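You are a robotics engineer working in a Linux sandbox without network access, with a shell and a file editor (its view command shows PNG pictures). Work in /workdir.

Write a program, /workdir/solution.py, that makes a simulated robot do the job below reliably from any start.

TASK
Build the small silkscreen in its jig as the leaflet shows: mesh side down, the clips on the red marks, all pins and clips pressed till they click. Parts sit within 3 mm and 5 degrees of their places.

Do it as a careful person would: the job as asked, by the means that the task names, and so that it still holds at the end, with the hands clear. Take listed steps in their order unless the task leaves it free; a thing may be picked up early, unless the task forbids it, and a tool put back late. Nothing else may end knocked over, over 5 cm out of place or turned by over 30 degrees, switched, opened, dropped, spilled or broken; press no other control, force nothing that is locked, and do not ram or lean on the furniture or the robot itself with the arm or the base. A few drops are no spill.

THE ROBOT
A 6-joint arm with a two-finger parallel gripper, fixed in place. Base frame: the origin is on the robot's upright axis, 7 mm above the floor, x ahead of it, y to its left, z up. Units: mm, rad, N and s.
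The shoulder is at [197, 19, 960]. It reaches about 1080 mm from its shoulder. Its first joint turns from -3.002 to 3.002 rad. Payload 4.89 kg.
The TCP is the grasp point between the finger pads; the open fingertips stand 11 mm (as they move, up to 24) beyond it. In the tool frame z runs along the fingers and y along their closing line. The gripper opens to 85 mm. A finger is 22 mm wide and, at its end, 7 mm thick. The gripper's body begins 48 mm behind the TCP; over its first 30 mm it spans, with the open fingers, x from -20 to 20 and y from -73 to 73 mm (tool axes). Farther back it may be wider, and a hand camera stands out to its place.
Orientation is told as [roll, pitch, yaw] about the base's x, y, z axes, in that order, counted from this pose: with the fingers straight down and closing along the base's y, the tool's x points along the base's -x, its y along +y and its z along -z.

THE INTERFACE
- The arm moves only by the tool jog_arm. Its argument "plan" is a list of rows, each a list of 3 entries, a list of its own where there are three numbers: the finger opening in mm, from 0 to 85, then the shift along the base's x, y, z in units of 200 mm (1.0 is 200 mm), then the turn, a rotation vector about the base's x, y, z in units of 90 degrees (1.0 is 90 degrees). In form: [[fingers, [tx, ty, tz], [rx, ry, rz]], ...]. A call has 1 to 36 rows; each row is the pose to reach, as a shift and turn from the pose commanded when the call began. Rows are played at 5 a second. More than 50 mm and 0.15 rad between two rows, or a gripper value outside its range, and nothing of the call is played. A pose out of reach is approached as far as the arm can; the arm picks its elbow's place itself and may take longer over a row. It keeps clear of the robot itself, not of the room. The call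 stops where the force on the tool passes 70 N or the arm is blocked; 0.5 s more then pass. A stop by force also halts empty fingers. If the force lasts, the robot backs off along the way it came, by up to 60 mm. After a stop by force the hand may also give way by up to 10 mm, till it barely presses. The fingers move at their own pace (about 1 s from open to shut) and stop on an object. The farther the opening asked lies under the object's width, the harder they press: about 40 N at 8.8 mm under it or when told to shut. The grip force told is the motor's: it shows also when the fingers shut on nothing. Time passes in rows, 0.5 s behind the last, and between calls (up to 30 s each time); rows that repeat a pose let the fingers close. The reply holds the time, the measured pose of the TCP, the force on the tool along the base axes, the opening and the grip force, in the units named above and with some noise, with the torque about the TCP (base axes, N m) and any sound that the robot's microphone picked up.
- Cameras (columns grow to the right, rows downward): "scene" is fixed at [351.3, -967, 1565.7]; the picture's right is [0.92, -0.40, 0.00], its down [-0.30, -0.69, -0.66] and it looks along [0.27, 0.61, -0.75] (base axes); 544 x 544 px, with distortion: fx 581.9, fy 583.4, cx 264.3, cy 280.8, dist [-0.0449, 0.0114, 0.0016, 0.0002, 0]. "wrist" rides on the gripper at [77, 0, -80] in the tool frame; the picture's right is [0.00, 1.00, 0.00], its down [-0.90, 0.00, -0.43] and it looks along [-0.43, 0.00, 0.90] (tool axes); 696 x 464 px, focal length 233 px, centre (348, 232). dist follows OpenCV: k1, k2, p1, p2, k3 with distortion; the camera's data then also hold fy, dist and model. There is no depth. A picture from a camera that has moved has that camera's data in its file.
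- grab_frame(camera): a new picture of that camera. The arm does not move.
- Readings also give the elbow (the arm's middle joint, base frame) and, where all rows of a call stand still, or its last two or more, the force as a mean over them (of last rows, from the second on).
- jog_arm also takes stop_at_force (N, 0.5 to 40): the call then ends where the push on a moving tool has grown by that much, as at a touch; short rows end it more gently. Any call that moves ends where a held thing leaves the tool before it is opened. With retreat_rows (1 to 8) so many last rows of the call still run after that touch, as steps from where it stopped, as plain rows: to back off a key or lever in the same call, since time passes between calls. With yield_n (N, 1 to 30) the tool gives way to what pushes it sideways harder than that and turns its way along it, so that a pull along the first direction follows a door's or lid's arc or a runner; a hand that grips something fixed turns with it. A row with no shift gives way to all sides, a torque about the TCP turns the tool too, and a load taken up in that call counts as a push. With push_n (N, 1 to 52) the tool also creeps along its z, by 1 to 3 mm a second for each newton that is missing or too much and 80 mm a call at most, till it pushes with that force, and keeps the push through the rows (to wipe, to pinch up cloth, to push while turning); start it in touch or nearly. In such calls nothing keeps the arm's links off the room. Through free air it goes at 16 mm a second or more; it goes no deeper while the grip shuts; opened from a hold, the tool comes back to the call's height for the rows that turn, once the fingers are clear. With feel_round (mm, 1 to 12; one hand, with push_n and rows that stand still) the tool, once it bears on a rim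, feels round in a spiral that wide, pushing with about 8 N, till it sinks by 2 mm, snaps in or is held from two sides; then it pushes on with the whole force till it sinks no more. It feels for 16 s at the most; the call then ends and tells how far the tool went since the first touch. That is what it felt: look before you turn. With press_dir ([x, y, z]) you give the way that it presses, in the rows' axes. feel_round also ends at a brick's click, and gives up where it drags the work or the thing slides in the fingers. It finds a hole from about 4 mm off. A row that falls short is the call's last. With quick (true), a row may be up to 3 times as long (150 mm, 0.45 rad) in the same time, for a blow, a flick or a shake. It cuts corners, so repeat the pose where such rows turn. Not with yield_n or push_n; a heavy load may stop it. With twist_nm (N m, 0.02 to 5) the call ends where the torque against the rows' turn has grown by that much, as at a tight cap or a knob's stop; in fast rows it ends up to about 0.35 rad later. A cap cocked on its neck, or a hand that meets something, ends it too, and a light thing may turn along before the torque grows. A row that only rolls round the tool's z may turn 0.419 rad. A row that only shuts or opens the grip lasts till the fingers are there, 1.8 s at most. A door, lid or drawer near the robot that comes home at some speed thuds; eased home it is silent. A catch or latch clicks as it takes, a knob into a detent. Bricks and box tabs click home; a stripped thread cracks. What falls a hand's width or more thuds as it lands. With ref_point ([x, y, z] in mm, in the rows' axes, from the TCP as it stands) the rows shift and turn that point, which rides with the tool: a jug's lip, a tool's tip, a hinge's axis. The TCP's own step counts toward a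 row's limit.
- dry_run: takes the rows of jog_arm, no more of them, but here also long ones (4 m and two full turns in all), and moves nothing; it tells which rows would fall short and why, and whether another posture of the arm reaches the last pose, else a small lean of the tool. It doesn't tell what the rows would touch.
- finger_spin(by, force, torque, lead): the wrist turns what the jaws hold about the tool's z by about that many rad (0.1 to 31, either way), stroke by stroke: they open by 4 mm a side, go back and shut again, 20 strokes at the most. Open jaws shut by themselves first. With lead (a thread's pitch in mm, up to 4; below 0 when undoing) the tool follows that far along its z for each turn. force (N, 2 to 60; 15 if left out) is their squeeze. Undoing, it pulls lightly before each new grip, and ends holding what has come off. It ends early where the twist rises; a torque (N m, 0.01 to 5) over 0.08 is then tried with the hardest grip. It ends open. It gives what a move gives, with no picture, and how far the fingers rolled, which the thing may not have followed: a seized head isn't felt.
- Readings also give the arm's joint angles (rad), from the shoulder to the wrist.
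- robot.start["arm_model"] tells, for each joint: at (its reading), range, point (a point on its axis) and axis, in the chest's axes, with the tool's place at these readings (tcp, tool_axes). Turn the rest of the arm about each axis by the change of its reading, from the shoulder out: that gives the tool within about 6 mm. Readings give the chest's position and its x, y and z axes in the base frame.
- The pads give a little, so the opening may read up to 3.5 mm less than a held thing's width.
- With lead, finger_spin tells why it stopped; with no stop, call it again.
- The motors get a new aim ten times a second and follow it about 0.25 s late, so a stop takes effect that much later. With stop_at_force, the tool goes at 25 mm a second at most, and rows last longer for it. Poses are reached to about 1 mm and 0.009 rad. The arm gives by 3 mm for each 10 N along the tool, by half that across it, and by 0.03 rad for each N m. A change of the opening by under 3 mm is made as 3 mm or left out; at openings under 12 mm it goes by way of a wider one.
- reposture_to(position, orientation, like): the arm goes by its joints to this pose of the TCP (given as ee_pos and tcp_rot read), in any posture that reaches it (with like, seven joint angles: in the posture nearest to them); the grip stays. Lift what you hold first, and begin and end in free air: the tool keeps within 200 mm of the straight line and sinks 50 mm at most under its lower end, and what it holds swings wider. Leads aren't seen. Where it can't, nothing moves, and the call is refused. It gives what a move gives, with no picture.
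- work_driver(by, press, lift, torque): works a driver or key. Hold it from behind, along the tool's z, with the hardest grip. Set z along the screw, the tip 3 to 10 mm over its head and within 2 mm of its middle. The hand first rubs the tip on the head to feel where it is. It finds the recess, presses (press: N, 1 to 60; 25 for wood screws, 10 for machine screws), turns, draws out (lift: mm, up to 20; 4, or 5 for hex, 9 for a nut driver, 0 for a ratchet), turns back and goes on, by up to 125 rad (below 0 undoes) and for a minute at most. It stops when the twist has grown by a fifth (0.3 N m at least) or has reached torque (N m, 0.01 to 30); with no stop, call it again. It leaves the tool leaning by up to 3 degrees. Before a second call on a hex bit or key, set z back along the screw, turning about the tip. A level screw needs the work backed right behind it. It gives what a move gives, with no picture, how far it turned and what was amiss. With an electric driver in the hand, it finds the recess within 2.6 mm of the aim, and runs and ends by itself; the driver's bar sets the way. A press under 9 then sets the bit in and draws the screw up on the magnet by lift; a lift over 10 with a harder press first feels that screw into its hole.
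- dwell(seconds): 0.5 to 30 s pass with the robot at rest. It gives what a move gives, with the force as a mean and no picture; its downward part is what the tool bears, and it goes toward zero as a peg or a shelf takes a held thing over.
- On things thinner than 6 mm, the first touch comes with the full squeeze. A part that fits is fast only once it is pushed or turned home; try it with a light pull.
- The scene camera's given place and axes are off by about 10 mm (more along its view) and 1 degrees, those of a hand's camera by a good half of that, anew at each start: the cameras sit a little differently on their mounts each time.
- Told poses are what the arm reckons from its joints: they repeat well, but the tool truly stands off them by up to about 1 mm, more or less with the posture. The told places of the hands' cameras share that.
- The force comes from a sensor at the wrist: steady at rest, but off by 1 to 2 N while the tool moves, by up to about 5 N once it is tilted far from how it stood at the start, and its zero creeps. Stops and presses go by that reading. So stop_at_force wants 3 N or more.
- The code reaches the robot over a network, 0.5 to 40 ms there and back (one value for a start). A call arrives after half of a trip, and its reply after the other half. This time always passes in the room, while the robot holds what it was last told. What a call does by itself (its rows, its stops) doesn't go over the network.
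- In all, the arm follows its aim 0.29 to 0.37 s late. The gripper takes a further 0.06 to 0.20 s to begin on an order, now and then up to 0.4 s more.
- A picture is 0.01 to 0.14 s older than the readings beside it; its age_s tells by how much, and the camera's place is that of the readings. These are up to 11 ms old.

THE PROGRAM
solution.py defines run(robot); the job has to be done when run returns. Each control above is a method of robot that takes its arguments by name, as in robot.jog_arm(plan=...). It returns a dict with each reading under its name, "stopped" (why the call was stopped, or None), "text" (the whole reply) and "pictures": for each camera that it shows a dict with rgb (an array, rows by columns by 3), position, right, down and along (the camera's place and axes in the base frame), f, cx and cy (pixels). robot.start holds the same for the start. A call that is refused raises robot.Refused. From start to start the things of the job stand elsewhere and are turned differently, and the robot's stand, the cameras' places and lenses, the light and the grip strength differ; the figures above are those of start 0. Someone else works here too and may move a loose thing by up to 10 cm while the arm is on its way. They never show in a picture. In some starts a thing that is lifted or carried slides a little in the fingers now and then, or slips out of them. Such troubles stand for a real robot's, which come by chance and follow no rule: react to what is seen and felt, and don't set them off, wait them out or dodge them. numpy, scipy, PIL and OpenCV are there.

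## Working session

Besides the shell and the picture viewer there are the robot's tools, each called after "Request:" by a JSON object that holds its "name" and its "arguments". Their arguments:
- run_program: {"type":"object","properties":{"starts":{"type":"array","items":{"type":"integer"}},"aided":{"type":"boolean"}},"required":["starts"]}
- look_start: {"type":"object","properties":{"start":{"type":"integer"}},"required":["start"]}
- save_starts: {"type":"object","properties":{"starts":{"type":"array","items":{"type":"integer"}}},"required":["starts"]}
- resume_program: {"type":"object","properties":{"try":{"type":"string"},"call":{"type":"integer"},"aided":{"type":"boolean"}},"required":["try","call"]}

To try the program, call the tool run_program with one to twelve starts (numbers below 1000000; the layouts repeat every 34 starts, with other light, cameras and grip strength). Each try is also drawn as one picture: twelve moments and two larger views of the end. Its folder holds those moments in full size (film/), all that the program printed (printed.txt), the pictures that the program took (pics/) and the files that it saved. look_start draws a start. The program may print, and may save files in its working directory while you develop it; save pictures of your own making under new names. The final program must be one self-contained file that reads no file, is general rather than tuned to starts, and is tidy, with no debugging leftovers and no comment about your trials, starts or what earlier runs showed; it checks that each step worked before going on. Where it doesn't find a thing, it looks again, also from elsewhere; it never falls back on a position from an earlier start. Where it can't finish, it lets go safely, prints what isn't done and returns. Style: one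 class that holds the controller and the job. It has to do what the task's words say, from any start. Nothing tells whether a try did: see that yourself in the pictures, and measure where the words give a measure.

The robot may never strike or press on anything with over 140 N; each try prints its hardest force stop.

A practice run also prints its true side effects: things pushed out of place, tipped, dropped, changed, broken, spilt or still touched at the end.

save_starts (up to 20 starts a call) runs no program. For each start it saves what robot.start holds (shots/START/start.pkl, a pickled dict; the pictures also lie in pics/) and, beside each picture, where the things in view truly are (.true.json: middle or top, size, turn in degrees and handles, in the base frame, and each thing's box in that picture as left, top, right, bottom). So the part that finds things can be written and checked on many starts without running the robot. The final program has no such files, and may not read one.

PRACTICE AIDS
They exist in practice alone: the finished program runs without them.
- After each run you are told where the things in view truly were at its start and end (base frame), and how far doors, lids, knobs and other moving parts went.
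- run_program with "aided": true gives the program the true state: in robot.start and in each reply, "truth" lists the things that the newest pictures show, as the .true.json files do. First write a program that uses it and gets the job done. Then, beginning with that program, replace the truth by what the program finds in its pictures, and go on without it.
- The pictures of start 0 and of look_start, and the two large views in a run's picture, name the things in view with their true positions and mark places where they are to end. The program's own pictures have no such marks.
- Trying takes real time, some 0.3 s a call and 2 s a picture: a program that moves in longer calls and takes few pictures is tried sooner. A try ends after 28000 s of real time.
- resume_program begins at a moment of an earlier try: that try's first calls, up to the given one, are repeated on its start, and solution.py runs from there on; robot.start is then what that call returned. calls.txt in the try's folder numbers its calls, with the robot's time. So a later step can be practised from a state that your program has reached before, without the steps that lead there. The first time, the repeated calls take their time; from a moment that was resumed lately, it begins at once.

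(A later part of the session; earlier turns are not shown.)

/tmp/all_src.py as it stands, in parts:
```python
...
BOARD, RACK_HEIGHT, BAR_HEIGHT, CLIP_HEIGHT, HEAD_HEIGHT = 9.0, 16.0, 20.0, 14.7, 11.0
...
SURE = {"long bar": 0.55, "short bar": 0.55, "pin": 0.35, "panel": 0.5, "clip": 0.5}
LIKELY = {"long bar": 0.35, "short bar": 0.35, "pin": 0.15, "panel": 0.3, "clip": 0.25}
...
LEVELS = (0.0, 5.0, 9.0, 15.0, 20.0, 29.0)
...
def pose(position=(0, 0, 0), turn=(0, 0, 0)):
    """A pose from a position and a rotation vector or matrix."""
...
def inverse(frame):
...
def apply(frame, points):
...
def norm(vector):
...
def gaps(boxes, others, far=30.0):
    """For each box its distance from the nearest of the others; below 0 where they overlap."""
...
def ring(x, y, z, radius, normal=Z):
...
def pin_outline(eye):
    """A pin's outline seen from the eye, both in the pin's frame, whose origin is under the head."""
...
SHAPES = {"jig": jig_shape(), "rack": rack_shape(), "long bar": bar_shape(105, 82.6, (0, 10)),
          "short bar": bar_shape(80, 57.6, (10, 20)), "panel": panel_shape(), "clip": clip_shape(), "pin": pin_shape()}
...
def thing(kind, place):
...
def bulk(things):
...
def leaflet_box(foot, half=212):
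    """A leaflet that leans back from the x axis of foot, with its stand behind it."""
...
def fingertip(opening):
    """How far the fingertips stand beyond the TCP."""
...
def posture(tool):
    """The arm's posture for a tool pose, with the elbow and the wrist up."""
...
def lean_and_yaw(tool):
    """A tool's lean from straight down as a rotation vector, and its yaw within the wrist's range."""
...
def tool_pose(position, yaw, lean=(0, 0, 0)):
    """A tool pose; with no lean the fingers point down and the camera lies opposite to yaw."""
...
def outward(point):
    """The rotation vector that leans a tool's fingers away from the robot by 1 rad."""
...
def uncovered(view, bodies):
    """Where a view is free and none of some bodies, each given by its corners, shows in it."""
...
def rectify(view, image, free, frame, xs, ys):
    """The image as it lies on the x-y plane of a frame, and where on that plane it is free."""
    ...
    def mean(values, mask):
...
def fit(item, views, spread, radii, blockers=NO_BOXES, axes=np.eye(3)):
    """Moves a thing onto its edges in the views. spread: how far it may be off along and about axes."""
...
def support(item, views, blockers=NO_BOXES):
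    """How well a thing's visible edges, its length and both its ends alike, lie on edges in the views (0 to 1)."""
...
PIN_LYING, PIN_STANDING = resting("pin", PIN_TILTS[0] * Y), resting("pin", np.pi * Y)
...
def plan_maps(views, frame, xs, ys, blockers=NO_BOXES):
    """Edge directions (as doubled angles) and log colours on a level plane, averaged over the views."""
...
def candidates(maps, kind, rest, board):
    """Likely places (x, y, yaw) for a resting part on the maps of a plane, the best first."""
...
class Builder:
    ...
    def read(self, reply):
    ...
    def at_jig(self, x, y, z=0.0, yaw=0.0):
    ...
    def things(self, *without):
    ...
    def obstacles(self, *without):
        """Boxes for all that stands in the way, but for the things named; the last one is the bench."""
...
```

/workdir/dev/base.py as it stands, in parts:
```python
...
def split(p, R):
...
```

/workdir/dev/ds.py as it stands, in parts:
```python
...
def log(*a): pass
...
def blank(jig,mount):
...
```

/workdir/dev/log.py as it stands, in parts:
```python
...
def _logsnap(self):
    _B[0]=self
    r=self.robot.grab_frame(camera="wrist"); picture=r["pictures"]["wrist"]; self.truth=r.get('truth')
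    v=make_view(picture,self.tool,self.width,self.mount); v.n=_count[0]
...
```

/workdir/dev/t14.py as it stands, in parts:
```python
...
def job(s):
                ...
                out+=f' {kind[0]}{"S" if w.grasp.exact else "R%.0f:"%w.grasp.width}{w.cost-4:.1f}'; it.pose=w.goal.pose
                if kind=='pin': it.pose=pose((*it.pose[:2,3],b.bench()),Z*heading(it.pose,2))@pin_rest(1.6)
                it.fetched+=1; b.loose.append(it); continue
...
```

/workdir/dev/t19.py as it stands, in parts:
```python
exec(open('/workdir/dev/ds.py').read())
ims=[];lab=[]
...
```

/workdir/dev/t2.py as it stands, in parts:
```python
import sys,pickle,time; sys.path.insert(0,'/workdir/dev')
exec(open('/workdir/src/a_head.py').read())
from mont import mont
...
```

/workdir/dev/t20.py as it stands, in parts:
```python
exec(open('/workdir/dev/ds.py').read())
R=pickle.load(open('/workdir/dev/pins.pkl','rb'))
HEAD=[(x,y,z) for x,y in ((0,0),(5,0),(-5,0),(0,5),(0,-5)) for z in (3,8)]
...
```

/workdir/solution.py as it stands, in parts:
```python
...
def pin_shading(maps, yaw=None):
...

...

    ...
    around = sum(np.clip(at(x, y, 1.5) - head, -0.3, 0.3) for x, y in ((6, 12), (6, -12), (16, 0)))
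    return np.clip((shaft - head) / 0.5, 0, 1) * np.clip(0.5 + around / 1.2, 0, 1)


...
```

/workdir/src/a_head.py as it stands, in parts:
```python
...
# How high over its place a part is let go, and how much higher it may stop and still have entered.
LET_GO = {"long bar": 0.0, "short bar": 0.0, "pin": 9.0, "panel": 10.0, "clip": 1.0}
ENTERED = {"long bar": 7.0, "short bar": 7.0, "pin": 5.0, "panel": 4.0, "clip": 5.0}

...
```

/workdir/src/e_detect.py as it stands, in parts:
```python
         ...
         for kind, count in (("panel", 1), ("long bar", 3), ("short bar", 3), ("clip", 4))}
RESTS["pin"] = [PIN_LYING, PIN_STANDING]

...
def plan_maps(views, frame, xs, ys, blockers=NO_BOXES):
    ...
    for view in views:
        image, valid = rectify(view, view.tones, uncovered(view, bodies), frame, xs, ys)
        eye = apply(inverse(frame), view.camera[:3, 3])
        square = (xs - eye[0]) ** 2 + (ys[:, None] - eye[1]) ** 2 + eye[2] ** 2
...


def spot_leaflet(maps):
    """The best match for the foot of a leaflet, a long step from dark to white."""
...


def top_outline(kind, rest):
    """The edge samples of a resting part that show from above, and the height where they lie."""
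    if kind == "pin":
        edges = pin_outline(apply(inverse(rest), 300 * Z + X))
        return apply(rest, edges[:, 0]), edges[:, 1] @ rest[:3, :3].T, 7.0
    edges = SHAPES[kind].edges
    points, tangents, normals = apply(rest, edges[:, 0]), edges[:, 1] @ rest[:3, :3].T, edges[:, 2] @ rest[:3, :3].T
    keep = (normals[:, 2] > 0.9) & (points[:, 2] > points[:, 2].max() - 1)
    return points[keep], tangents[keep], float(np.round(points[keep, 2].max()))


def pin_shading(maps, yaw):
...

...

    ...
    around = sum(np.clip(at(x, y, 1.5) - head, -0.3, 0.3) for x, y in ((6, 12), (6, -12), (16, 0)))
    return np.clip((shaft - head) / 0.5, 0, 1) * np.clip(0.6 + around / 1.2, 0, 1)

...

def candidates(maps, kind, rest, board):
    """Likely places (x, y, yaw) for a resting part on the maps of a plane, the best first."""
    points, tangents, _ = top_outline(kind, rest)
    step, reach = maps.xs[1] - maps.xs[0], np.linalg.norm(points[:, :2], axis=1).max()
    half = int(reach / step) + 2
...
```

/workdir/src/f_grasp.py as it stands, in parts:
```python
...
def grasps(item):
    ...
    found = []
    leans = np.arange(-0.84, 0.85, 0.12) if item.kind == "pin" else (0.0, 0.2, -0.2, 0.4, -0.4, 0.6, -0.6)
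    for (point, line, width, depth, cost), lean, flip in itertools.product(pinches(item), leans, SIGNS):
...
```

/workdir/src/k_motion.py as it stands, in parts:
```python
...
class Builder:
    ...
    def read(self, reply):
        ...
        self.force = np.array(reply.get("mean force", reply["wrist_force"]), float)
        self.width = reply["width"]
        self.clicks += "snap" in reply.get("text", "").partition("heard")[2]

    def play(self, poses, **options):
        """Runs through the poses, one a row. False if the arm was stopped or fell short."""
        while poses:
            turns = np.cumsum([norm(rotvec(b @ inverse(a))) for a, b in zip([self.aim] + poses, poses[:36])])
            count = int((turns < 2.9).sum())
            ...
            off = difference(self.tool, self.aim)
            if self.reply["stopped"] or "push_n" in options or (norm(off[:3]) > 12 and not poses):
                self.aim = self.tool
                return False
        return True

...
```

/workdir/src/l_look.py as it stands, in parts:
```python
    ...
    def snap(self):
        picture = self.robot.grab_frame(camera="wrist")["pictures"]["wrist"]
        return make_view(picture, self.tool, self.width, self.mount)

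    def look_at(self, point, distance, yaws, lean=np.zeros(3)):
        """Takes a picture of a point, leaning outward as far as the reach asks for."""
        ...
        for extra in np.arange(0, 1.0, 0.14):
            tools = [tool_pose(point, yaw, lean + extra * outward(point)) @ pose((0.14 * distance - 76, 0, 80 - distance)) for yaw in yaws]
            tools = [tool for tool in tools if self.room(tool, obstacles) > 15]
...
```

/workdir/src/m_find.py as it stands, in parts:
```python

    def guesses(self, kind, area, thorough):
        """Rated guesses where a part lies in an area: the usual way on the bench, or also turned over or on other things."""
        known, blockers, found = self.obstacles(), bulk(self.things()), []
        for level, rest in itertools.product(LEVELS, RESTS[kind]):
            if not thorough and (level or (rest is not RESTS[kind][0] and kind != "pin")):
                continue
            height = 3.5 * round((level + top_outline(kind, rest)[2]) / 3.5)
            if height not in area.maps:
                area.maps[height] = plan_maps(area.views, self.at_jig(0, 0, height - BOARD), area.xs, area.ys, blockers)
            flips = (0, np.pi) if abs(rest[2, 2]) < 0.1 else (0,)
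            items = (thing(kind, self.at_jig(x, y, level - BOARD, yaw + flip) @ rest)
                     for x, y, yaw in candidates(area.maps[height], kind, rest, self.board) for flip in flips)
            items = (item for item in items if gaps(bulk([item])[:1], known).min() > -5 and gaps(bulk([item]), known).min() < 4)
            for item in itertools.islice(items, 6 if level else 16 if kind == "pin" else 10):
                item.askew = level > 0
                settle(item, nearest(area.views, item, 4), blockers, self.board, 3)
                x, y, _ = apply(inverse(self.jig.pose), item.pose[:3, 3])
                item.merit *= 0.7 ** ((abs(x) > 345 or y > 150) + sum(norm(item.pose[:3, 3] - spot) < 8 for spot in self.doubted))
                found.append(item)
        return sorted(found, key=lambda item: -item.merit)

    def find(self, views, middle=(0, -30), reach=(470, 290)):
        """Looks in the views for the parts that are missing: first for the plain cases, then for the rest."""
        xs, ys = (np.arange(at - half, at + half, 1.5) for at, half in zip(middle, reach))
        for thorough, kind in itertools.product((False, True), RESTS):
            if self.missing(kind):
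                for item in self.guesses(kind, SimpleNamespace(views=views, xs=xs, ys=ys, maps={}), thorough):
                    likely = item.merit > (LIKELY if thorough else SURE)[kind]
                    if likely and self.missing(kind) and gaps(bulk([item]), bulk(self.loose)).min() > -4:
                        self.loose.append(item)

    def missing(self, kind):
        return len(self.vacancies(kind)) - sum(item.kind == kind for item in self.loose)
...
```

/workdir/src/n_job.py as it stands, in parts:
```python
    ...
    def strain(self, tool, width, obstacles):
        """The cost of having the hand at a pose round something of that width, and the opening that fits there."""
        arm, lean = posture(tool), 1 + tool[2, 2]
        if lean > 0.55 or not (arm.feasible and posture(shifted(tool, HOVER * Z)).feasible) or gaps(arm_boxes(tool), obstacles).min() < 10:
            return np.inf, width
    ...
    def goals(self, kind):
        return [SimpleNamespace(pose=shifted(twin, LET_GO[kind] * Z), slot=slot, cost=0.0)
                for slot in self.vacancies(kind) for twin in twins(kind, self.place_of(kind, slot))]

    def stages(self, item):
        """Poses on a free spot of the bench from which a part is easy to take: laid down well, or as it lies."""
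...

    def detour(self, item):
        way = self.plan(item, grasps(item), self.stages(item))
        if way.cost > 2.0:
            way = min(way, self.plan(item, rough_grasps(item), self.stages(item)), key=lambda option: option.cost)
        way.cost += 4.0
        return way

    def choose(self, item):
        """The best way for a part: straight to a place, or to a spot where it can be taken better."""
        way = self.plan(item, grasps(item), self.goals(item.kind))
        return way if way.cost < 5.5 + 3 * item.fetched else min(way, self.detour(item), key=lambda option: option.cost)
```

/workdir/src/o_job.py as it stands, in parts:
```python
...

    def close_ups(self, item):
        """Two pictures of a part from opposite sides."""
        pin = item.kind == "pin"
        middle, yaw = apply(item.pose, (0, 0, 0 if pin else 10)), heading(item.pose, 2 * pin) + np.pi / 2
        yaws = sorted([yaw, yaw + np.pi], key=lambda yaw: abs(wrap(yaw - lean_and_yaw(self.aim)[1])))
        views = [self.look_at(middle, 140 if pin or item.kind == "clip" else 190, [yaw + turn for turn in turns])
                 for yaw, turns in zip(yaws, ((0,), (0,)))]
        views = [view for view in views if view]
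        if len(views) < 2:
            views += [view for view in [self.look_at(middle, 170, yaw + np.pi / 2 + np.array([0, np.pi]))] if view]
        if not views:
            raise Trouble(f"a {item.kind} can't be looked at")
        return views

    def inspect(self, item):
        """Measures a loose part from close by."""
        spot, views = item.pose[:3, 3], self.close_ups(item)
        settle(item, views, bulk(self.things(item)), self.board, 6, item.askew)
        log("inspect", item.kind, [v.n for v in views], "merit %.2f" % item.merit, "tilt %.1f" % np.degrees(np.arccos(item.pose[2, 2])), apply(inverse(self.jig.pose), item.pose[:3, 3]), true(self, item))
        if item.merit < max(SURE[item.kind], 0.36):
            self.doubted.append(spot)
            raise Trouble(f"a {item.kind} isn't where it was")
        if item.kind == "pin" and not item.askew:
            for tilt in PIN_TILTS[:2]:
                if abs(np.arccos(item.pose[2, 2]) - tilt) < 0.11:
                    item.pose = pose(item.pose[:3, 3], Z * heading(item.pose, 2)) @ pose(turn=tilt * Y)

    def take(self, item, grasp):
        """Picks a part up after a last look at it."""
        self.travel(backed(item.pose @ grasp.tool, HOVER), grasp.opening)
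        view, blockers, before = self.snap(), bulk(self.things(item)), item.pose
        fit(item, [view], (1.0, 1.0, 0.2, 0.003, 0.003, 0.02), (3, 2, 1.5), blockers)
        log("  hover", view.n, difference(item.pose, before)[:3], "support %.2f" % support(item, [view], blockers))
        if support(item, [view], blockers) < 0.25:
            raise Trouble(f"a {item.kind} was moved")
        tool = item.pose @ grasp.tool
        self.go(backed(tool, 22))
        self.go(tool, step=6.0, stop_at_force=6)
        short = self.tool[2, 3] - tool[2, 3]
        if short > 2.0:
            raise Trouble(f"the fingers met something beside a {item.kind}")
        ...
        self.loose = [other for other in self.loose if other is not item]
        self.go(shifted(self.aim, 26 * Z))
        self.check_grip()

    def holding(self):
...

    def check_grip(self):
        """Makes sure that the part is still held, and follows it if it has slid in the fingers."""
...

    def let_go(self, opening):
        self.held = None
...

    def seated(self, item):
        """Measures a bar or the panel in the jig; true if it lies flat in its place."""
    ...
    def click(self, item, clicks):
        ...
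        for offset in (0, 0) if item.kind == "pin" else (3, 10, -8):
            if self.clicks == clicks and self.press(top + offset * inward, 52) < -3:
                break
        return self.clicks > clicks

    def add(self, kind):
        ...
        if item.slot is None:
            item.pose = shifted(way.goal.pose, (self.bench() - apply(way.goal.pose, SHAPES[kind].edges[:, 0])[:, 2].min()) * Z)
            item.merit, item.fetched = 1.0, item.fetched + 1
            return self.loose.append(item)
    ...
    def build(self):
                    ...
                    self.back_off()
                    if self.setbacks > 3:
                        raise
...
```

View /workdir/view/a.png

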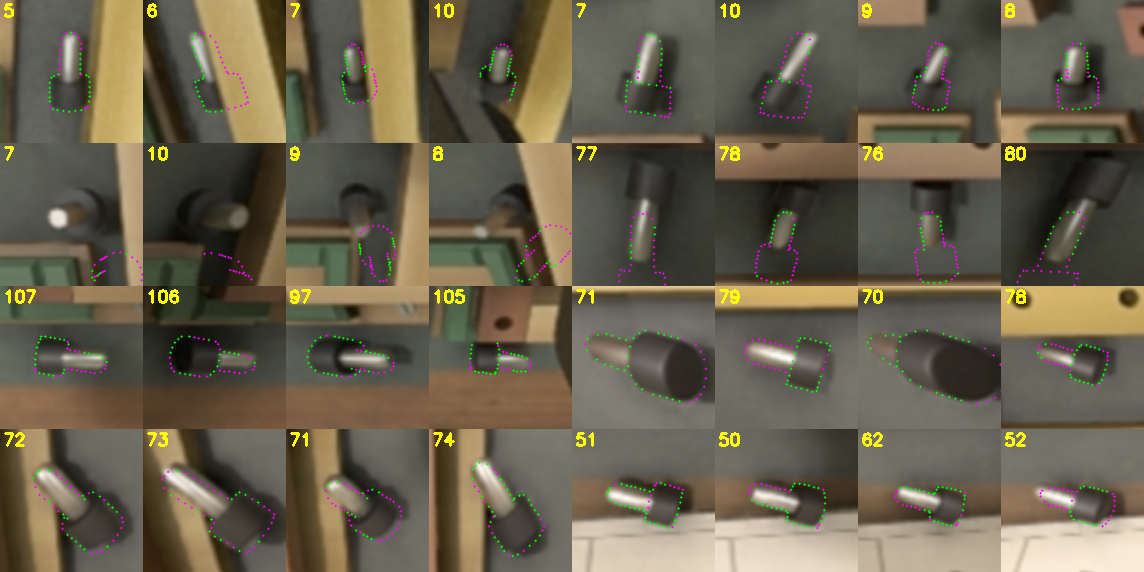

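```bash
cd /workdir && cat > dev/t22.py <<'EOF'
exec(open('/workdir/dev/ds.py').read())
R={r[0]:r for r in pickle.load(open('/workdir/dev/pins.pkl','rb'))}
key=eval(sys.argv[1]); b,S,T=scene(key); b.loose=[thing(k,p) for k,p in R[key][2]]
xs, ys = np.arange(-470, 470, 1.5), np.arange(-320, 260, 1.5)
m=plan_maps(S,b.at_jig(0,0,7-9),xs,ys,bulk(b.things()))
im=cv2.resize(np.clip(np.exp(m.colours)*1.3,0,255).astype(np.uint8)[::-1,:,::-1],None,fx=2,fy=2)
known=b.obstacles(); n=0
for x,y,yaw in candidates(m,'pin',PIN_LYING,b.board):
    it=thing('pin',b.at_jig(x,y,-9,yaw)@PIN_LYING)
    if gaps(bulk([it])[:1],known).min()>-5:
        p=(int((x+470)/0.75),int((260-y)/0.75)); cv2.circle(im,p,14,(0,255,255),1); cv2.putText(im,str(n),(p[0]+12,p[1]-12),0,0.5,(0,255,255),1); n+=1
        if n>30: break
cv2.imwrite('/workdir/view/a.png',im)
EOF
python dev/t22.py 13
```

```text
(no output)
```

View /workdir/view/a.png

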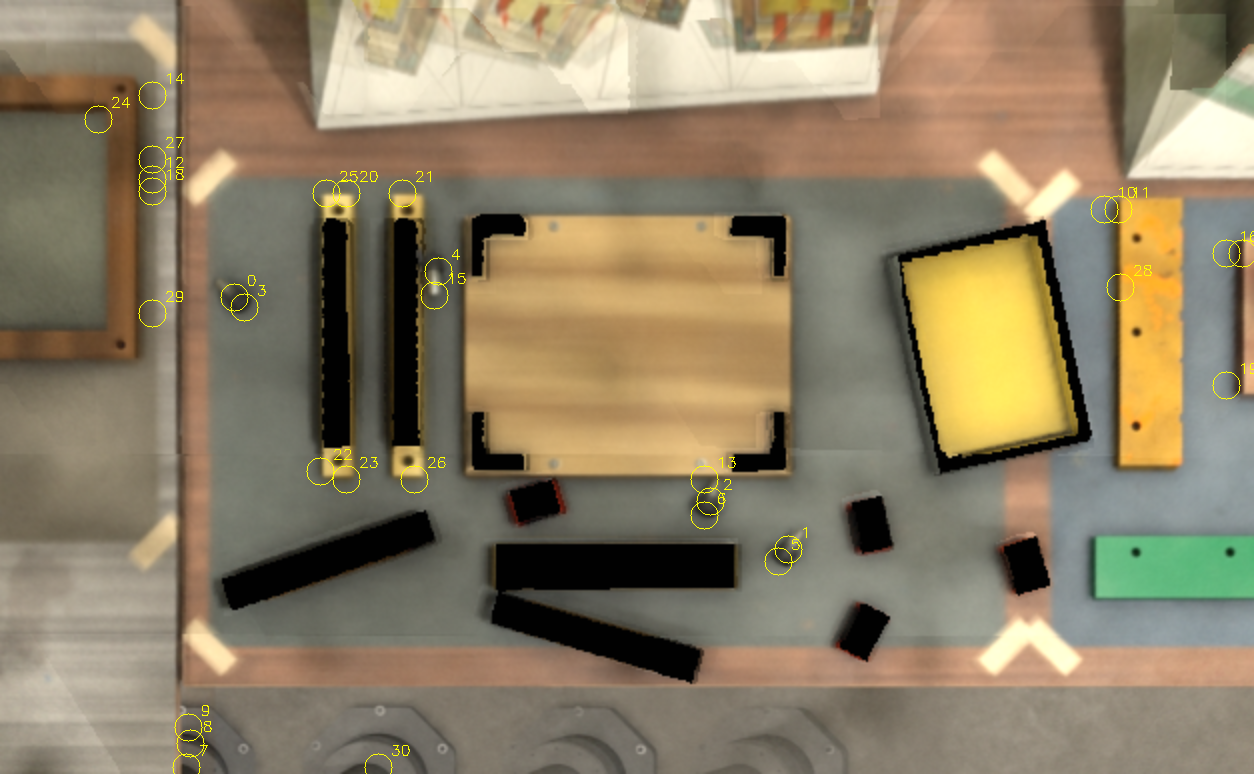

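```bash
cd /workdir && python - <<'EOF'
p='/workdir/src/e_detect.py'; s=open(p).read()
s=s.replace('''        image, valid = rectify(view, view.tones, uncovered(view, bodies), frame, xs, ys)
''','''        image, valid = rectify(view, view.tones, uncovered(view, bodies) + np.float32(0.003) * view.free, frame, xs, ys)
''')
s=s.replace('''RESTS["pin"] = [PIN_LYING, PIN_STANDING]''','''RESTS["pin"] = [PIN_LYING, PIN_STANDING]''')
s=s.replace('''def top_outline(kind, rest):
    """The edge samples of a resting part that show from above, and the height where they lie."""
    if kind == "pin":
        edges = pin_outline(apply(inverse(rest), 300 * Z + X))
        return apply(rest, edges[:, 0]), edges[:, 1] @ rest[:3, :3].T, 7.0
    edges = SHAPES[kind].edges
    points, tangents, normals = apply(rest, edges[:, 0]), edges[:, 1] @ rest[:3, :3].T, edges[:, 2] @ rest[:3, :3].T
    keep = (normals[:, 2] > 0.9) & (points[:, 2] > points[:, 2].max() - 1)
    return points[keep], tangents[keep], float(np.round(points[keep, 2].max()))
''','''def stencils(kind):
    """For each way that a part can rest, the edge samples that show from above and the height where they lie."""
    if kind == "pin":
        outlines = [(PIN_LYING, pin_outline(apply(inverse(PIN_LYING), 300 * Z + X)), 7),
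                    (PIN_STANDING, np.array(ring(0, 0, 0, 3.5)), 24), (PIN_STANDING, np.array(ring(0, 0, 0, 8)), 7)]
    else:
        outlines, edges = [], SHAPES[kind].edges
        for rest in RESTS[kind]:
            heights = apply(rest, edges[:, 0])[:, 2]
            outlines.append((rest, edges[(edges[:, 2] @ rest[2, :3] > 0.9) & (heights > heights.max() - 1)], heights.max()))
    return [SimpleNamespace(kind=kind, rest=rest, points=apply(rest, edges[:, 0]), tangents=edges[:, 1] @ rest[:3, :3].T, height=height)
            for rest, edges, height in outlines]
''')
s=s.replace('''def candidates(maps, kind, rest, board):
    """Likely places (x, y, yaw) for a resting part on the maps of a plane, the best first."""
    points, tangents, _ = top_outline(kind, rest)
''','''def candidates(maps, stencil, board):
    """Likely places (x, y, yaw) for a stencil on the maps of a plane, the best first."""
    kind, rest, points, tangents = stencil.kind, stencil.rest, stencil.points, stencil.tangents
''')
s=s.replace("np.clip(0.6 + around / 1.2, 0, 1)","np.clip(0.5 + around / 1.2, 0, 1)")
open(p,'w').write(s)
p='/workdir/src/m_find.py'; s=open(p).read()
a=s.index("    def guesses"); z=s.index("    def missing")
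s=s[:a]+'''    def guesses(self, kind, area, thorough):
        """Rated guesses where a part lies in an area: the usual way on the bench, or also turned over or on other things."""
        known, blockers, found = self.obstacles(), bulk(self.things()), []
        for level, stencil in itertools.product(LEVELS, stencils(kind)) if thorough else [(0.0, stencils(kind)[0])]:
            height = 3.5 * round((level + stencil.height) / 3.5)
            if height not in area.maps:
                area.maps[height] = plan_maps(area.views, self.at_jig(0, 0, height - BOARD), area.xs, area.ys, blockers)
            flips = (0, np.pi) if abs(stencil.rest[2, 2]) < 0.1 else (0,)
            items = (thing(kind, self.at_jig(x, y, level - BOARD, yaw + flip) @ stencil.rest)
                     for x, y, yaw in candidates(area.maps[height], stencil, self.board) for flip in flips)
            items = (item for item in items if gaps(bulk([item])[:1], known).min() > -5 and gaps(bulk([item]), known).min() < 4)
            for item in itertools.islice(items, 24 if stencil.rest is PIN_LYING and not level else 8):
                item.askew = level > 0
                settle(item, nearest(area.views, item, 4), blockers, self.board, 3)
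                x, y, _ = apply(inverse(self.jig.pose), item.pose[:3, 3])
                item.merit *= 0.7 ** ((abs(x) > 345 or y > 150) + sum(norm(item.pose[:3, 3] - spot) < 8 for spot in self.doubted))
                found.append(item)
        return sorted(found, key=lambda item: -item.merit)

    def find(self, views, middle=(20, -35), reach=(420, 260)):
        """Looks in the views for the parts that are missing: first for the plain cases, then for the rest."""
        xs, ys = (np.arange(at - half, at + half, 1.5) for at, half in zip(middle, reach))
        area = SimpleNamespace(views=views, xs=xs, ys=ys, maps={})
        for thorough, kind in itertools.product((False, True), RESTS):
            for item in self.guesses(kind, area, thorough) if self.missing(kind) else []:
                likely = item.merit > (LIKELY if thorough else SURE)[kind]
                if likely and self.missing(kind) and gaps(bulk([item]), bulk(self.loose)).min() > -4:
                    self.loose.append(item)

'''+s[z:]
open(p,'w').write(s)
EOF
time python dev/t18.py "[4,7,8,9,12,13,18,23,24,30]+[k for k in again('016') if k[0][9:] in ('7','15')]" | cut -c1-250
```

```text
4 15s pa .71/.09 lo .80/.00 sh .82/.26 cl .61/.10 pi .40/.19
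7 31s pa .81/.04 lo .85/.00 sh .72/.11 cl .64/.10 pi .48/.24
8 15s pa .82/.06 lo .86/.00 sh .89/.12 cl .76/.15 pi .50/.26
9 15s pa .70/.08 lo .75/.00 sh .80/.13 cl .62/.17 pi .40/.13
12 31s pa .69/.11 lo .70/.00 sh .72/.11 cl .61/.08 pi .27/.23
13 15s pa .71/.03 lo .77/.00 sh .78/.14 cl .61/.04 pi .45/.20
18 32s pa .76/.09 lo .78/.00 sh .80/.21 cl .64/.08 pi .42/.24
23 31s pa .55/.13 lo .61/.00 sh .62/.14 cl .48/.23 pi .35/.23
24 15s pa .62/.08 lo .75/.00 sh .71/.23 cl .65/.04 pi .44/.21 [pin e3.5 m0.45 t108/92 [  78. -226.    1.]]
30 15s pa .70/.03 lo .72/.00 sh .71/.20 cl .55/.11 pi .40/.17
('016_start15', 48, 62) 28s pa .78/.37 cl .62/.17 pi .47/.22
('016_start15', 70, 84) 28s pa .80/.30 cl .67/.15 pi .39/.29
('016_start15', 87, 100) 28s pa .78/.31 cl .69/.18 pi .48/.25
('016_start7', 46, 60) 29s pa .80/.26 cl .71/.09 pi .52/.16
('016_start7', 68, 82) 29s pa .79/.26 cl .70/.12 pi .56/.21
('016_start7', 93, 107) 29s pa .80/.24 cl .68/.11 pi .46/.17
real	3m15.870s
user	6m19.422s
sys	0m7.733s
```

```bash
cd /workdir && python - <<'EOF'
def edit(p,*pairs):
    p='/workdir/src/'+p; s=open(p).read()
    for a,b in pairs:
        if isinstance(a,tuple):
            i=s.index(a[0]); j=s.index(a[1],i+1) if a[1] else len(s); s=s[:i]+b+s[j:]
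        else:
            assert a in s,a; s=s.replace(a,b)
    open(p,'w').write(s)
open('/workdir/dev/ed.py','w').write('''def edit(p,*pairs):
    p='/workdir/src/'+p; s=open(p).read()
    for a,b in pairs:
        if isinstance(a,tuple):
            i=s.index(a[0]); j=s.index(a[1],i+1) if a[1] else len(s); s=s[:i]+b+s[j:]
        else:
            assert a in s,a; s=s.replace(a,b)
    open(p,'w').write(s)
''')
edit('a_head.py',('"pin": 9.0, "panel": 10.0','"pin": 7.0, "panel": 10.0'),('"pin": 5.0, "panel": 4.0','"pin": 8.5, "panel": 4.0'))
edit('k_motion.py',('''            if self.reply["stopped"] or "push_n" in options or (norm(off[:3]) > 12 and not poses):
                self.aim = self.tool
                return False
''','''            if self.reply["stopped"] or "yield_n" in options or (norm(off[:3]) > 12 + norm(self.force) and not poses):
                self.aim = self.tool
                return False
'''),
('''        self.width = reply["width"]
        self.clicks += "snap" in reply.get("text", "").partition("heard")[2]
''','''        self.width = reply["width"]
        self.listen(reply)

    def listen(self, reply):
        self.clicks += "snap" in reply.get("text", "").partition("heard")[2]
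        return reply
'''))
edit('l_look.py',('self.robot.grab_frame(camera="wrist")["pictures"]','self.listen(self.robot.grab_frame(camera="wrist"))["pictures"]'),
('lean=np.zeros(3)):','lean=np.zeros(3), slant=0.14):'),('(0.14 * distance - 76','(slant * distance - 76'))
edit('f_grasp.py',('if item.kind == "pin" else (0.0, 0.2','if item.kind == "pin" or item.pose[2, 2] < 0.7 else (0.0, 0.2'))
edit('n_job.py',('''        arm, lean = posture(tool), 1 + tool[2, 2]
        if lean > 0.55 or not (arm.feasible''','''        lean = 1 + tool[2, 2]
        arm = lean < 0.55 and posture(tool)
        if not (arm and arm.feasible'''),
(('    def stages','    def detour'),'''    def clearings(self, item):
        """Free spots of the bench with a heading, where a part would be easy to take, each with a cost."""
        size, obstacles = np.linalg.norm(SHAPES[item.kind].edges[:, 0, :2], axis=1).max(), self.obstacles(item)
        grid = np.array([(x, y, -BOARD) for x in range(-280, 281, 15) for y in range(-195, 61, 15) if y - size > -230])
        spots, found = apply(self.jig.pose, grid), []
        free = gaps(np.array([beam(spot, spot + 2 * Z, X, 1) for spot in spots]), obstacles[:-1], size + 50) - size
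        worth = free - abs(np.linalg.norm(spots[:, :2], axis=1) - 650) / 15 + np.minimum(grid[:, 1] + 150, 0) / 3
        reach_in = [tool_pose((16, 0, 27), yaw, 0.84 * Y * (item.kind == "pin")) for yaw in (0, np.pi)]
        for _ in range(4):
            spot, lack = spots[worth.argmax()], (50 - worth.max()) / 20
            worth -= 100 * (np.linalg.norm(spots - spot, axis=1) < 70)
            for turn in (0, 0.6, -0.6, 1.2, -1.2):
                frame = pose(spot, Z * (np.arctan2(-spot[1], -spot[0]) + turn))
                costs = [min(self.strain(frame @ pose(turn=Z * roll) @ tool, 16.0, obstacles)[0] + k for k, tool in enumerate(reach_in))
                         for roll in (-0.35, 0, 0.35)]
                found.append((lack + abs(turn) / 4 + np.minimum(costs, 8).mean(), frame))
        found.sort(key=lambda entry: entry[0])
        return [(cost - found[0][0], frame) for cost, frame in found[:8]]

    def stages(self, item):
        """Poses in a clearing in which to lay a part down: the right way up, nearer to that, or as it lies."""
        pin, lowest = item.kind == "pin", apply(item.pose, SHAPES[item.kind].edges[:, 0])[:, 2].min()
        rests = [twin for rest in RESTS[item.kind] + [resting("pin", PIN_TILTS[1] * Y)] * pin for twin in twins(item.kind, rest)
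                 if twin[2, 2] > max(item.pose[2, 2] - 0.5, -0.5) and (not pin or abs(twin[2, 1]) < 0.01 or item.pose[2, 2] < -0.9)]
        rests.append(pose((0, 0, item.pose[2, 3] - lowest), rot(-Z * heading(item.pose, 2 * pin)) @ item.pose[:3, :3]))
        return [SimpleNamespace(pose=shifted(frame, lift * Z) @ rest, slot=None, lift=lift,
                                cost=cost + lift / 3 + 5 * max(0, round(1 - pin - rest[2, 2])))
                for cost, frame in self.clearings(item) for lift in (1, 4, 7) for rest in rests]

'''),
(('    def detour','    def choose'),'''    def detour(self, item):
        stages = self.stages(item)
        way = self.plan(item, grasps(item), stages)
        if way.cost > 2.5:
            way = min(way, self.plan(item, rough_grasps(item), stages), key=lambda option: option.cost)
        way.cost += 5.0
        return way

'''),
('slot=slot, cost=0.0)','slot=slot, lift=0.0, cost=0.0)'),
('way.cost < 5.5 + 3 * item.fetched','way.cost < 6.0 + 3 * item.fetched'))
edit('o_job.py',(('    def close_ups','    def take'),'''    def close_ups(self, item):
        """Two pictures of a part from opposite sides, or from wherever it can be seen."""
        pin, views = item.kind == "pin", []
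        middle, side = apply(item.pose, (0, 0, 0 if pin else 10)), heading(item.pose, 2 * pin) + np.pi / 2
        side += np.pi * (abs(wrap(side - lean_and_yaw(self.aim)[1])) > np.pi / 2)
        self.opening = 85.0
        for extra, turn in itertools.product((0, 60), (0, 1, 0.75, 0.25, -0.75, -0.25, 0.5, -0.5)):
            if len(views) < 2:
                distance = extra + (140 if pin or item.kind == "clip" else 190)
                views += filter(None, [self.look_at(middle, distance, [side + np.pi * turn], slant=0.42 if pin else 0.14)])
        return views

    def inspect(self, item):
        """Measures a loose part from close by, looking round for it if it isn't there; gives the part as found."""
        for _ in range(3):
            spot, views = item.pose[:3, 3], self.close_ups(item)
            self.loose = [other for other in self.loose if other is not item]
            if not views:
                break
            settle(item, views, bulk(self.things()), self.board, 6)
            log("inspect", item.kind, [v.n for v in views], "merit %.2f" % item.merit, "tilt %.1f" % np.degrees(np.arccos(item.pose[2, 2])), apply(inverse(self.jig.pose), item.pose[:3, 3]), true(self, item))
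            if item.merit < SURE[item.kind] + 0.1:
                x, y, _ = apply(inverse(self.jig.pose), spot)
                best = max([item] + self.guesses(item.kind, plan_area(views, (x, y), (140, 140)), True), key=lambda other: other.merit)
                settle(best, views, bulk(self.things()), self.board, 3)
                item.pose, item.merit, item.askew = best.pose, best.merit, best.askew
                log("  round", "merit %.2f" % item.merit, "tilt %.1f" % np.degrees(np.arccos(item.pose[2, 2])), apply(inverse(self.jig.pose), item.pose[:3, 3]), true(self, item))
            if item.merit < max(LIKELY[item.kind], SURE[item.kind] * 0.9 ** (self.setbacks + 1)):
                break
            self.loose.append(item)
            if norm(item.pose[:3, 3] - spot) < 15:
                if item.kind == "pin":
                    tilt = np.arccos(item.pose[2, 2])
                    tilt = next((usual for usual in PIN_TILTS[:2] if abs(tilt - usual) < 0.12), tilt)
                    item.pose = pose(item.pose[:3, 3], Z * heading(item.pose, 2)) @ pose(turn=tilt * Y)
                return
        self.doubted.append(spot)
        raise Trouble(f"a {item.kind} isn't where it was")

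'''),
('"""Measures a loose part from close by, looking round for it if it isn\'t there; gives the part as found."""','"""Measures a loose part from close by, and looks round for it if it isn\'t there."""'),
('if support(item, [view], blockers) < 0.25:','if support(item, [view], blockers) < 0.8 * LIKELY[item.kind]:'),
('''        self.go(shifted(self.aim, 26 * Z))
        self.check_grip()
''','''        self.go(shifted(self.aim, 26 * Z))
        self.check_hold()
'''),
(('    def check_grip','    def let_go'),'''    def check_hold(self):
        if not self.holding():
            raise Trouble(f"a {self.held.kind} slipped out")
        if self.held.grasp.exact and abs(self.width - self.held.grasp.width) > 2.5:
            raise Trouble(f"a {self.held.kind} has turned in the fingers")

    def follow_slide(self):
        """Looks whether the held part has slid in the fingers. A small part's slide shows only across the line of sight."""
        view, small, tries = self.snap(), self.held.kind in ("pin", "clip"), []
        held, line = self.tool @ self.grip, self.tool[:3, 1]
        sight = unit(held[:3, 3] - view.camera[:3, 3])
        across = unit(np.cross(line, sight))
        for slide, turn in ((0, 0), (4, 0), (2, 0.2), (2, -0.2), (8, 0)):
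            other = thing(self.held.kind, nudged(held, np.r_[-slide * Z, turn * line]))
            fit(other, [view], (2.0, 0.3, 0.1 if small else 2.0, 0.01, 0.1, 0.01), (7, 5, 4, 3, 2, 1.5, 1.5), axes=np.c_[across, line, np.cross(across, line)])
            tries.append((support(other, [view]) + 0.08 * (slide == 0), other.pose))
        sure, seen = max(tries, key=lambda entry: entry[0])
        slid = difference(seen, held)
        if small:
            way = -Z if abs(across[2]) > 0.6 else across
            slid[:3] = way * (slid[:3] @ across) / (way @ across)
        slid = np.r_[slid[:3] - line * (slid[:3] @ line), line * (slid[3:] @ line)]
        self.held.pose = held
        log("  in hand", view.n, slid[:3], "%.2f" % (slid[3:] @ line), "sure %.2f" % sure, "w %.1f" % self.width, true(self, self.held))
        if sure > SURE[self.held.kind] and (norm(slid[:3]) > 1.6 or norm(slid[3:]) > (0.12 if small else 0.02)):
            self.grip = inverse(self.tool) @ nudged(held, slid)
            log("  SLID")

'''),
(('    def put','    def seated'),'''    def lower(self, goal, offset):
        """Lowers the held part gently to its goal, a pin giving way to its hole; tells how far short it stopped."""
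        tool = shifted(goal.pose, offset) @ inverse(self.grip)
        self.go(shifted(tool, 15 * Z))
        if self.held.kind == "pin" and goal.slot is not None:
            self.go(shifted(tool, 8 * Z), step=2.0, stop_at_force=6)
            for force in (8, 14, 20):
                if 1.5 < self.tool[2, 3] - tool[2, 3] < (10.0 if force == 8 else ENTERED["pin"]):
                    self.go(shifted(self.aim, (tool[2, 3] - 1 - self.aim[2, 3]) * Z), step=1.0, stop_at_force=force, yield_n=1.5)
                    log("    yield", force, difference(self.tool, tool)[:3], bool(self.reply["stopped"]))
        else:
            self.go(shifted(tool, -(1.0 + goal.lift) * Z), step=3.0, stop_at_force=4 if goal.slot is None else 8)
        return self.tool[2, 3] - tool[2, 3]

    def put(self, way):
        """Brings the held part to its goal, trying close beside where it doesn't enter, and lets go."""
        item, goal = self.held, way.goal
        self.travel(shifted(goal.pose, 24 * Z) @ inverse(self.grip))
        self.check_hold()
        if item.grasp.exact:
            self.follow_slide()
        along = unit((goal.pose @ inverse(self.grip))[:3, 1 if item.kind == "clip" else 0] * (1, 1, 0))
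        step = 2.2 if item.kind == "pin" else 1.1
        for ahead, aside in ((0, 0), (1, 0), (-1, 0), (0, 1), (0, -1), (2, 0), (-2, 0), (3, 0), *CORNERS):
            short = self.lower(goal, step * (ahead * along + aside * np.cross(Z, along)))
            log("  put", (ahead, aside), "short %.1f" % short, self.force, heard(self))
            self.check_hold()
            if short < ENTERED[item.kind] or goal.slot is None:
                item.pose = self.tool @ self.grip
                return self.let_go(way.release)
            self.go(shifted(self.aim, 8 * Z))
        raise Trouble(f"a {item.kind} didn't go in")

    def press(self, point, force):
        """Presses on a point with the shut fingertips, harder step by step, till it clicks or bears the force."""
        obstacles, now = self.obstacles(), lean_and_yaw(self.aim)[1]
        tools = [tool_pose(point + (fingertip(0) - PAD_GIVE) * Z, heading(self.jig.pose) + turn) for turn in np.arange(4) * np.pi / 2]
        tool = min(tools, key=lambda tool: self.strain(shifted(tool, 6 * Z), 0.0, obstacles)[0] + abs(lean_and_yaw(tool)[1] - now) / 4)
        self.travel(shifted(tool, 22 * Z), 0.0)
        self.set_fingers(0.0)
        idle, clicks = self.force[2], self.clicks
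        self.go(shifted(tool, -4 * Z), step=4.0, stop_at_force=4)
        height = self.tool[2, 3] - tool[2, 3]
        for _ in range(12):
            lack = force - (self.force[2] - idle)
            if self.clicks > clicks or lack < 0 or self.tool[2, 3] < tool[2, 3] - 3:
                break
            self.go(shifted(self.aim, -np.clip(lack / 3, 2, 6) * Z), step=2.0)
        log("  press", "%.0f N" % (self.force[2] - idle), "touch %.1f" % height, "end", difference(self.tool, tool)[:3], "snap" * (self.clicks > clicks))
        self.go(shifted(tool, 22 * Z), step=15.0)

'''),
('''            if self.clicks == clicks and self.press(top + offset * inward, 52) < -3:
                break
''','''            if self.clicks == clicks:
                self.press(top + offset * inward, 55)
'''),
('''            item.pose = shifted(way.goal.pose, (self.bench() - apply(way.goal.pose, SHAPES[kind].edges[:, 0])[:, 2].min()) * Z)
''','''            item.pose = shifted(way.goal.pose, -way.goal.lift * Z)
'''),
('if self.setbacks > 3:','if self.setbacks > 6:'))
edit('e_detect.py',('''def spot_leaflet''','''def plan_area(views, middle, reach):
    """A patch of the bench to search in some views, with room for its maps at each height."""
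    xs, ys = (np.arange(at - half, at + half, 1.5) for at, half in zip(middle, reach))
    return SimpleNamespace(views=views, xs=xs, ys=ys, maps={})


def spot_leaflet'''))
edit('m_find.py',('def find(self, views, middle=(20, -35), reach=(420, 260)):','def find(self, views):'),
(('        xs, ys = (np.arange','        for thorough'),'        area = plan_area(views, (20, -35), (420, 260))\n'))
p='/workdir/dev/log.py'; s=open(p).read()
s=s.replace('r=self.robot.grab_frame(camera="wrist");','r=self.listen(self.robot.grab_frame(camera="wrist"));')
s+='''_read=Builder.read
def _logread(self,reply):
    _read(self,reply); st=reply.get('stopped'); h=heard(self) if 'text' in reply else ''
    if (st and 'as much as was asked' not in st) or (h and h!='heard: snap') or norm(self.force)>65: log('  EVENT',st and st[:90],h,self.force)
Builder.read=_logread
'''
open(p,'w').write(s)
EOF
cat > dev/t13.py <<'EOF'
exec(open('/workdir/dev/ds.py').read())
def world(s):
    J,L,P=WORLDS[s]; b=blank(J,np.eye(4)); b.loose=[thing(k,p) for k,p in L]
    b.leaflets=[leaflet_box(P),leaflet_box(b.at_jig(640,105,-9),300),leaflet_box(b.at_jig(-760,105,-9),300)]; b.opening=b.width=85
    for it in b.loose:
        if it.kind=='pin':
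            m=apply(it.pose,(0,0,-3.5)); e,t=min(((norm(m-c),t) for k,c,t in parts(s) if k=='pin'),key=lambda a:a[0])
            if e<8 and t['tilt']<170:
                p=pose((0,0,b.bench()),Z*heading(it.pose,2))@resting('pin',Y*np.radians(t['tilt'])); it.pose=shifted(p,(m-apply(p,(0,0,-3.5)))*(1,1,0))
    return b
def job(s): pass
EOF
sed -i "s/pin_rest(1.6)/resting('pin',1.6*Y)/" dev/t14.py; time python dev/t14.py
```

```text
 0 pS1.4 5s
 1 pS1.6 pS1.3 p5.4 5s
 2 pR31:2.6 pR9:2.5 cS2.6 6s
 3 4s
 4 pS2.3 4s
 5 p4.5 5s
 6 p4.8 pR31:3.3 p4.6 6s
 7 pR30:2.4 pR31:2.4 pS5.2 p4.8 pR9:2.5 p5.3 13s
 8 pR31:2.4 pR17:4.1 p4.8 pR19:3.9 p5.4 cS2.6 7s
 9 pR31:2.6 4s
10 p5.2 cS1.8 c6.1 6s
11 pS1.3 p4.6 p5.5 c6.7 5s
12 pS1.3 p5.3 5s
13 pS3.0 p4.6 6s
14 pR20:2.6 pR9:2.6 p4.6 pS1.3 p4.6 cS2.0 6s
15 pR31:2.4 pR31:2.6 p4.6 pR19:4.5 p5.4 cS1.8 8s
16 p5.0 p4.7 pR19:5.4 p5.4 4s
17 pS1.4 4s
18 pS2.7 pS1.3 cS1.8 4s
19 p4.7 pR16:2.8 p5.4 4s
20 pR31:3.1 pS1.3 p5.3 pR19:3.1 p5.4 7s
21 pR29:2.4 pS1.3 p4.6 pS1.3 p5.4 6s
22 pS2.4 p5.3 p4.5 cS1.8 5s
23 pR31:2.4 pR18:2.7 pR19:3.3 pR31:2.8 p5.4 8s
24 p4.8 5s
25 p5.4 pR31:2.6 5s
26 pS1.3 p4.8 4s
27 pR20:3.5 pR9:3.2 p5.4 6s
28 pR31:2.7 pS1.3 cR43:5.2 6s
29 [pin NONE [251. -35.  -1.] r1027] cS1.8 5s
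30 pS1.5 pS1.3 pS1.3 p5.4 cR37:2.4 cS1.9 6s
31 pR31:2.7 pR31:2.8 pR30:2.6 p5.4 7s
32 pS1.6 pS1.3 pS1.3 p5.4 cS1.8 4s
33 pR19:2.6 pR16:2.6 pR18:3.7 pR31:2.4 p5.4 cR25:2.6 7s
real	1m46.144s
user	3m11.665s
sys	0m0.189s
```

```bash
cd /workdir && cat > dev/t19.py <<'EOF'
exec(open('/workdir/dev/t13.py').read().split('def job')[0])
b=world(29); it=max((t for t in b.loose if t.kind=='pin'),key=lambda t:norm(t.pose[:2,3])); m=it.pose[:3,3]
print(m,injig(b,m),np.degrees(wrap(heading(it.pose,2)-np.arctan2(m[1],m[0]))),np.degrees(np.arccos(it.pose[2,2])))
for t in b.loose:
    if norm(t.pose[:3,3]-m)<150: print(t.kind,injig(b,t.pose[:3,3]).round(),gaps(bulk([it]),bulk([t])).min())
for lean in np.arange(0,1.0,0.14): print('%.2f'%lean,posture(tool_pose(m+20*Z,0,lean*outward(m))).stretch)
b.loose=[t for t in b.loose if 'bar' not in t.kind]
G=rough_grasps(it); ob=b.obstacles(it); import collections
print(len(G),collections.Counter((round(np.arccos(-(it.pose@g.tool)[2,2]),2),posture(it.pose@g.tool).feasible,b.strain(it.pose@g.tool,g.width,ob)[0]<99,b.strain(it.pose@g.tool,g.width,ob[-2:])[0]<99) for g in G))
EOF
python dev/t19.py
```

```text
[ 705.549 -746.716  748.745] [250.907 -34.598  -1.238] -115.8720917935533 76.0
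panel [223.  63.  -9.] 20.904849620173195
clip [ 159. -110.   -8.] 30.0
clip [180. -48.  -9.] 30.0
pin [251. -35.  -1.] -10.999999999999998
0.00 879.4031667153646
0.14 845.507452411496
0.28 814.3249291754366
0.42 786.8240308481791
0.56 763.9779269312154
0.70 746.6989186415907
0.84 735.7533008671471
0.98 731.6696169225366
0 Counter()
```

```bash
cd /workdir && ls src dev && wc -l src/*.py && cat dev/mk.sh
```

```text
dev:
ba.py
base.py
ds.py
ed.py
jig0.pkl
jigs.pkl
lib.py
log.py
meas.py
meas2.py
mk.sh
mont.py
pins.pkl
pins2.pkl
sum.py
t1.py
t10.py
t11.py
t12.py
t13.py
t14.py
t15.py
t16.py
t17.py
t18.py
t19.py
t2.py
t20.py
t21.py
t22.py
t3.py
t4.py
t5.py
t6.py
t7.py
t8.py
t9.py
v1.py
vv.py
worlds.pkl
x1.py
x2.py
x3.py
x4.py
x5.py
x6.py
x7.py

src:
a_head.py
b_shapes.py
c_arm.py
d_vision.py
e_detect.py
f_grasp.py
k_motion.py
l_look.py
m_find.py
n_job.py
o_job.py
  144 src/a_head.py
  131 src/b_shapes.py
   78 src/c_arm.py
  156 src/d_vision.py
  175 src/e_detect.py
   65 src/f_grasp.py
  112 src/k_motion.py
   91 src/l_look.py
   53 src/m_find.py
   96 src/n_job.py
  248 src/o_job.py
 1349 total
#!/bin/bash
cd /workdir; cat src/*.py "$@" > solution.py; python -c "import ast;ast.parse(open('solution.py').read())" && wc -l solution.py
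```

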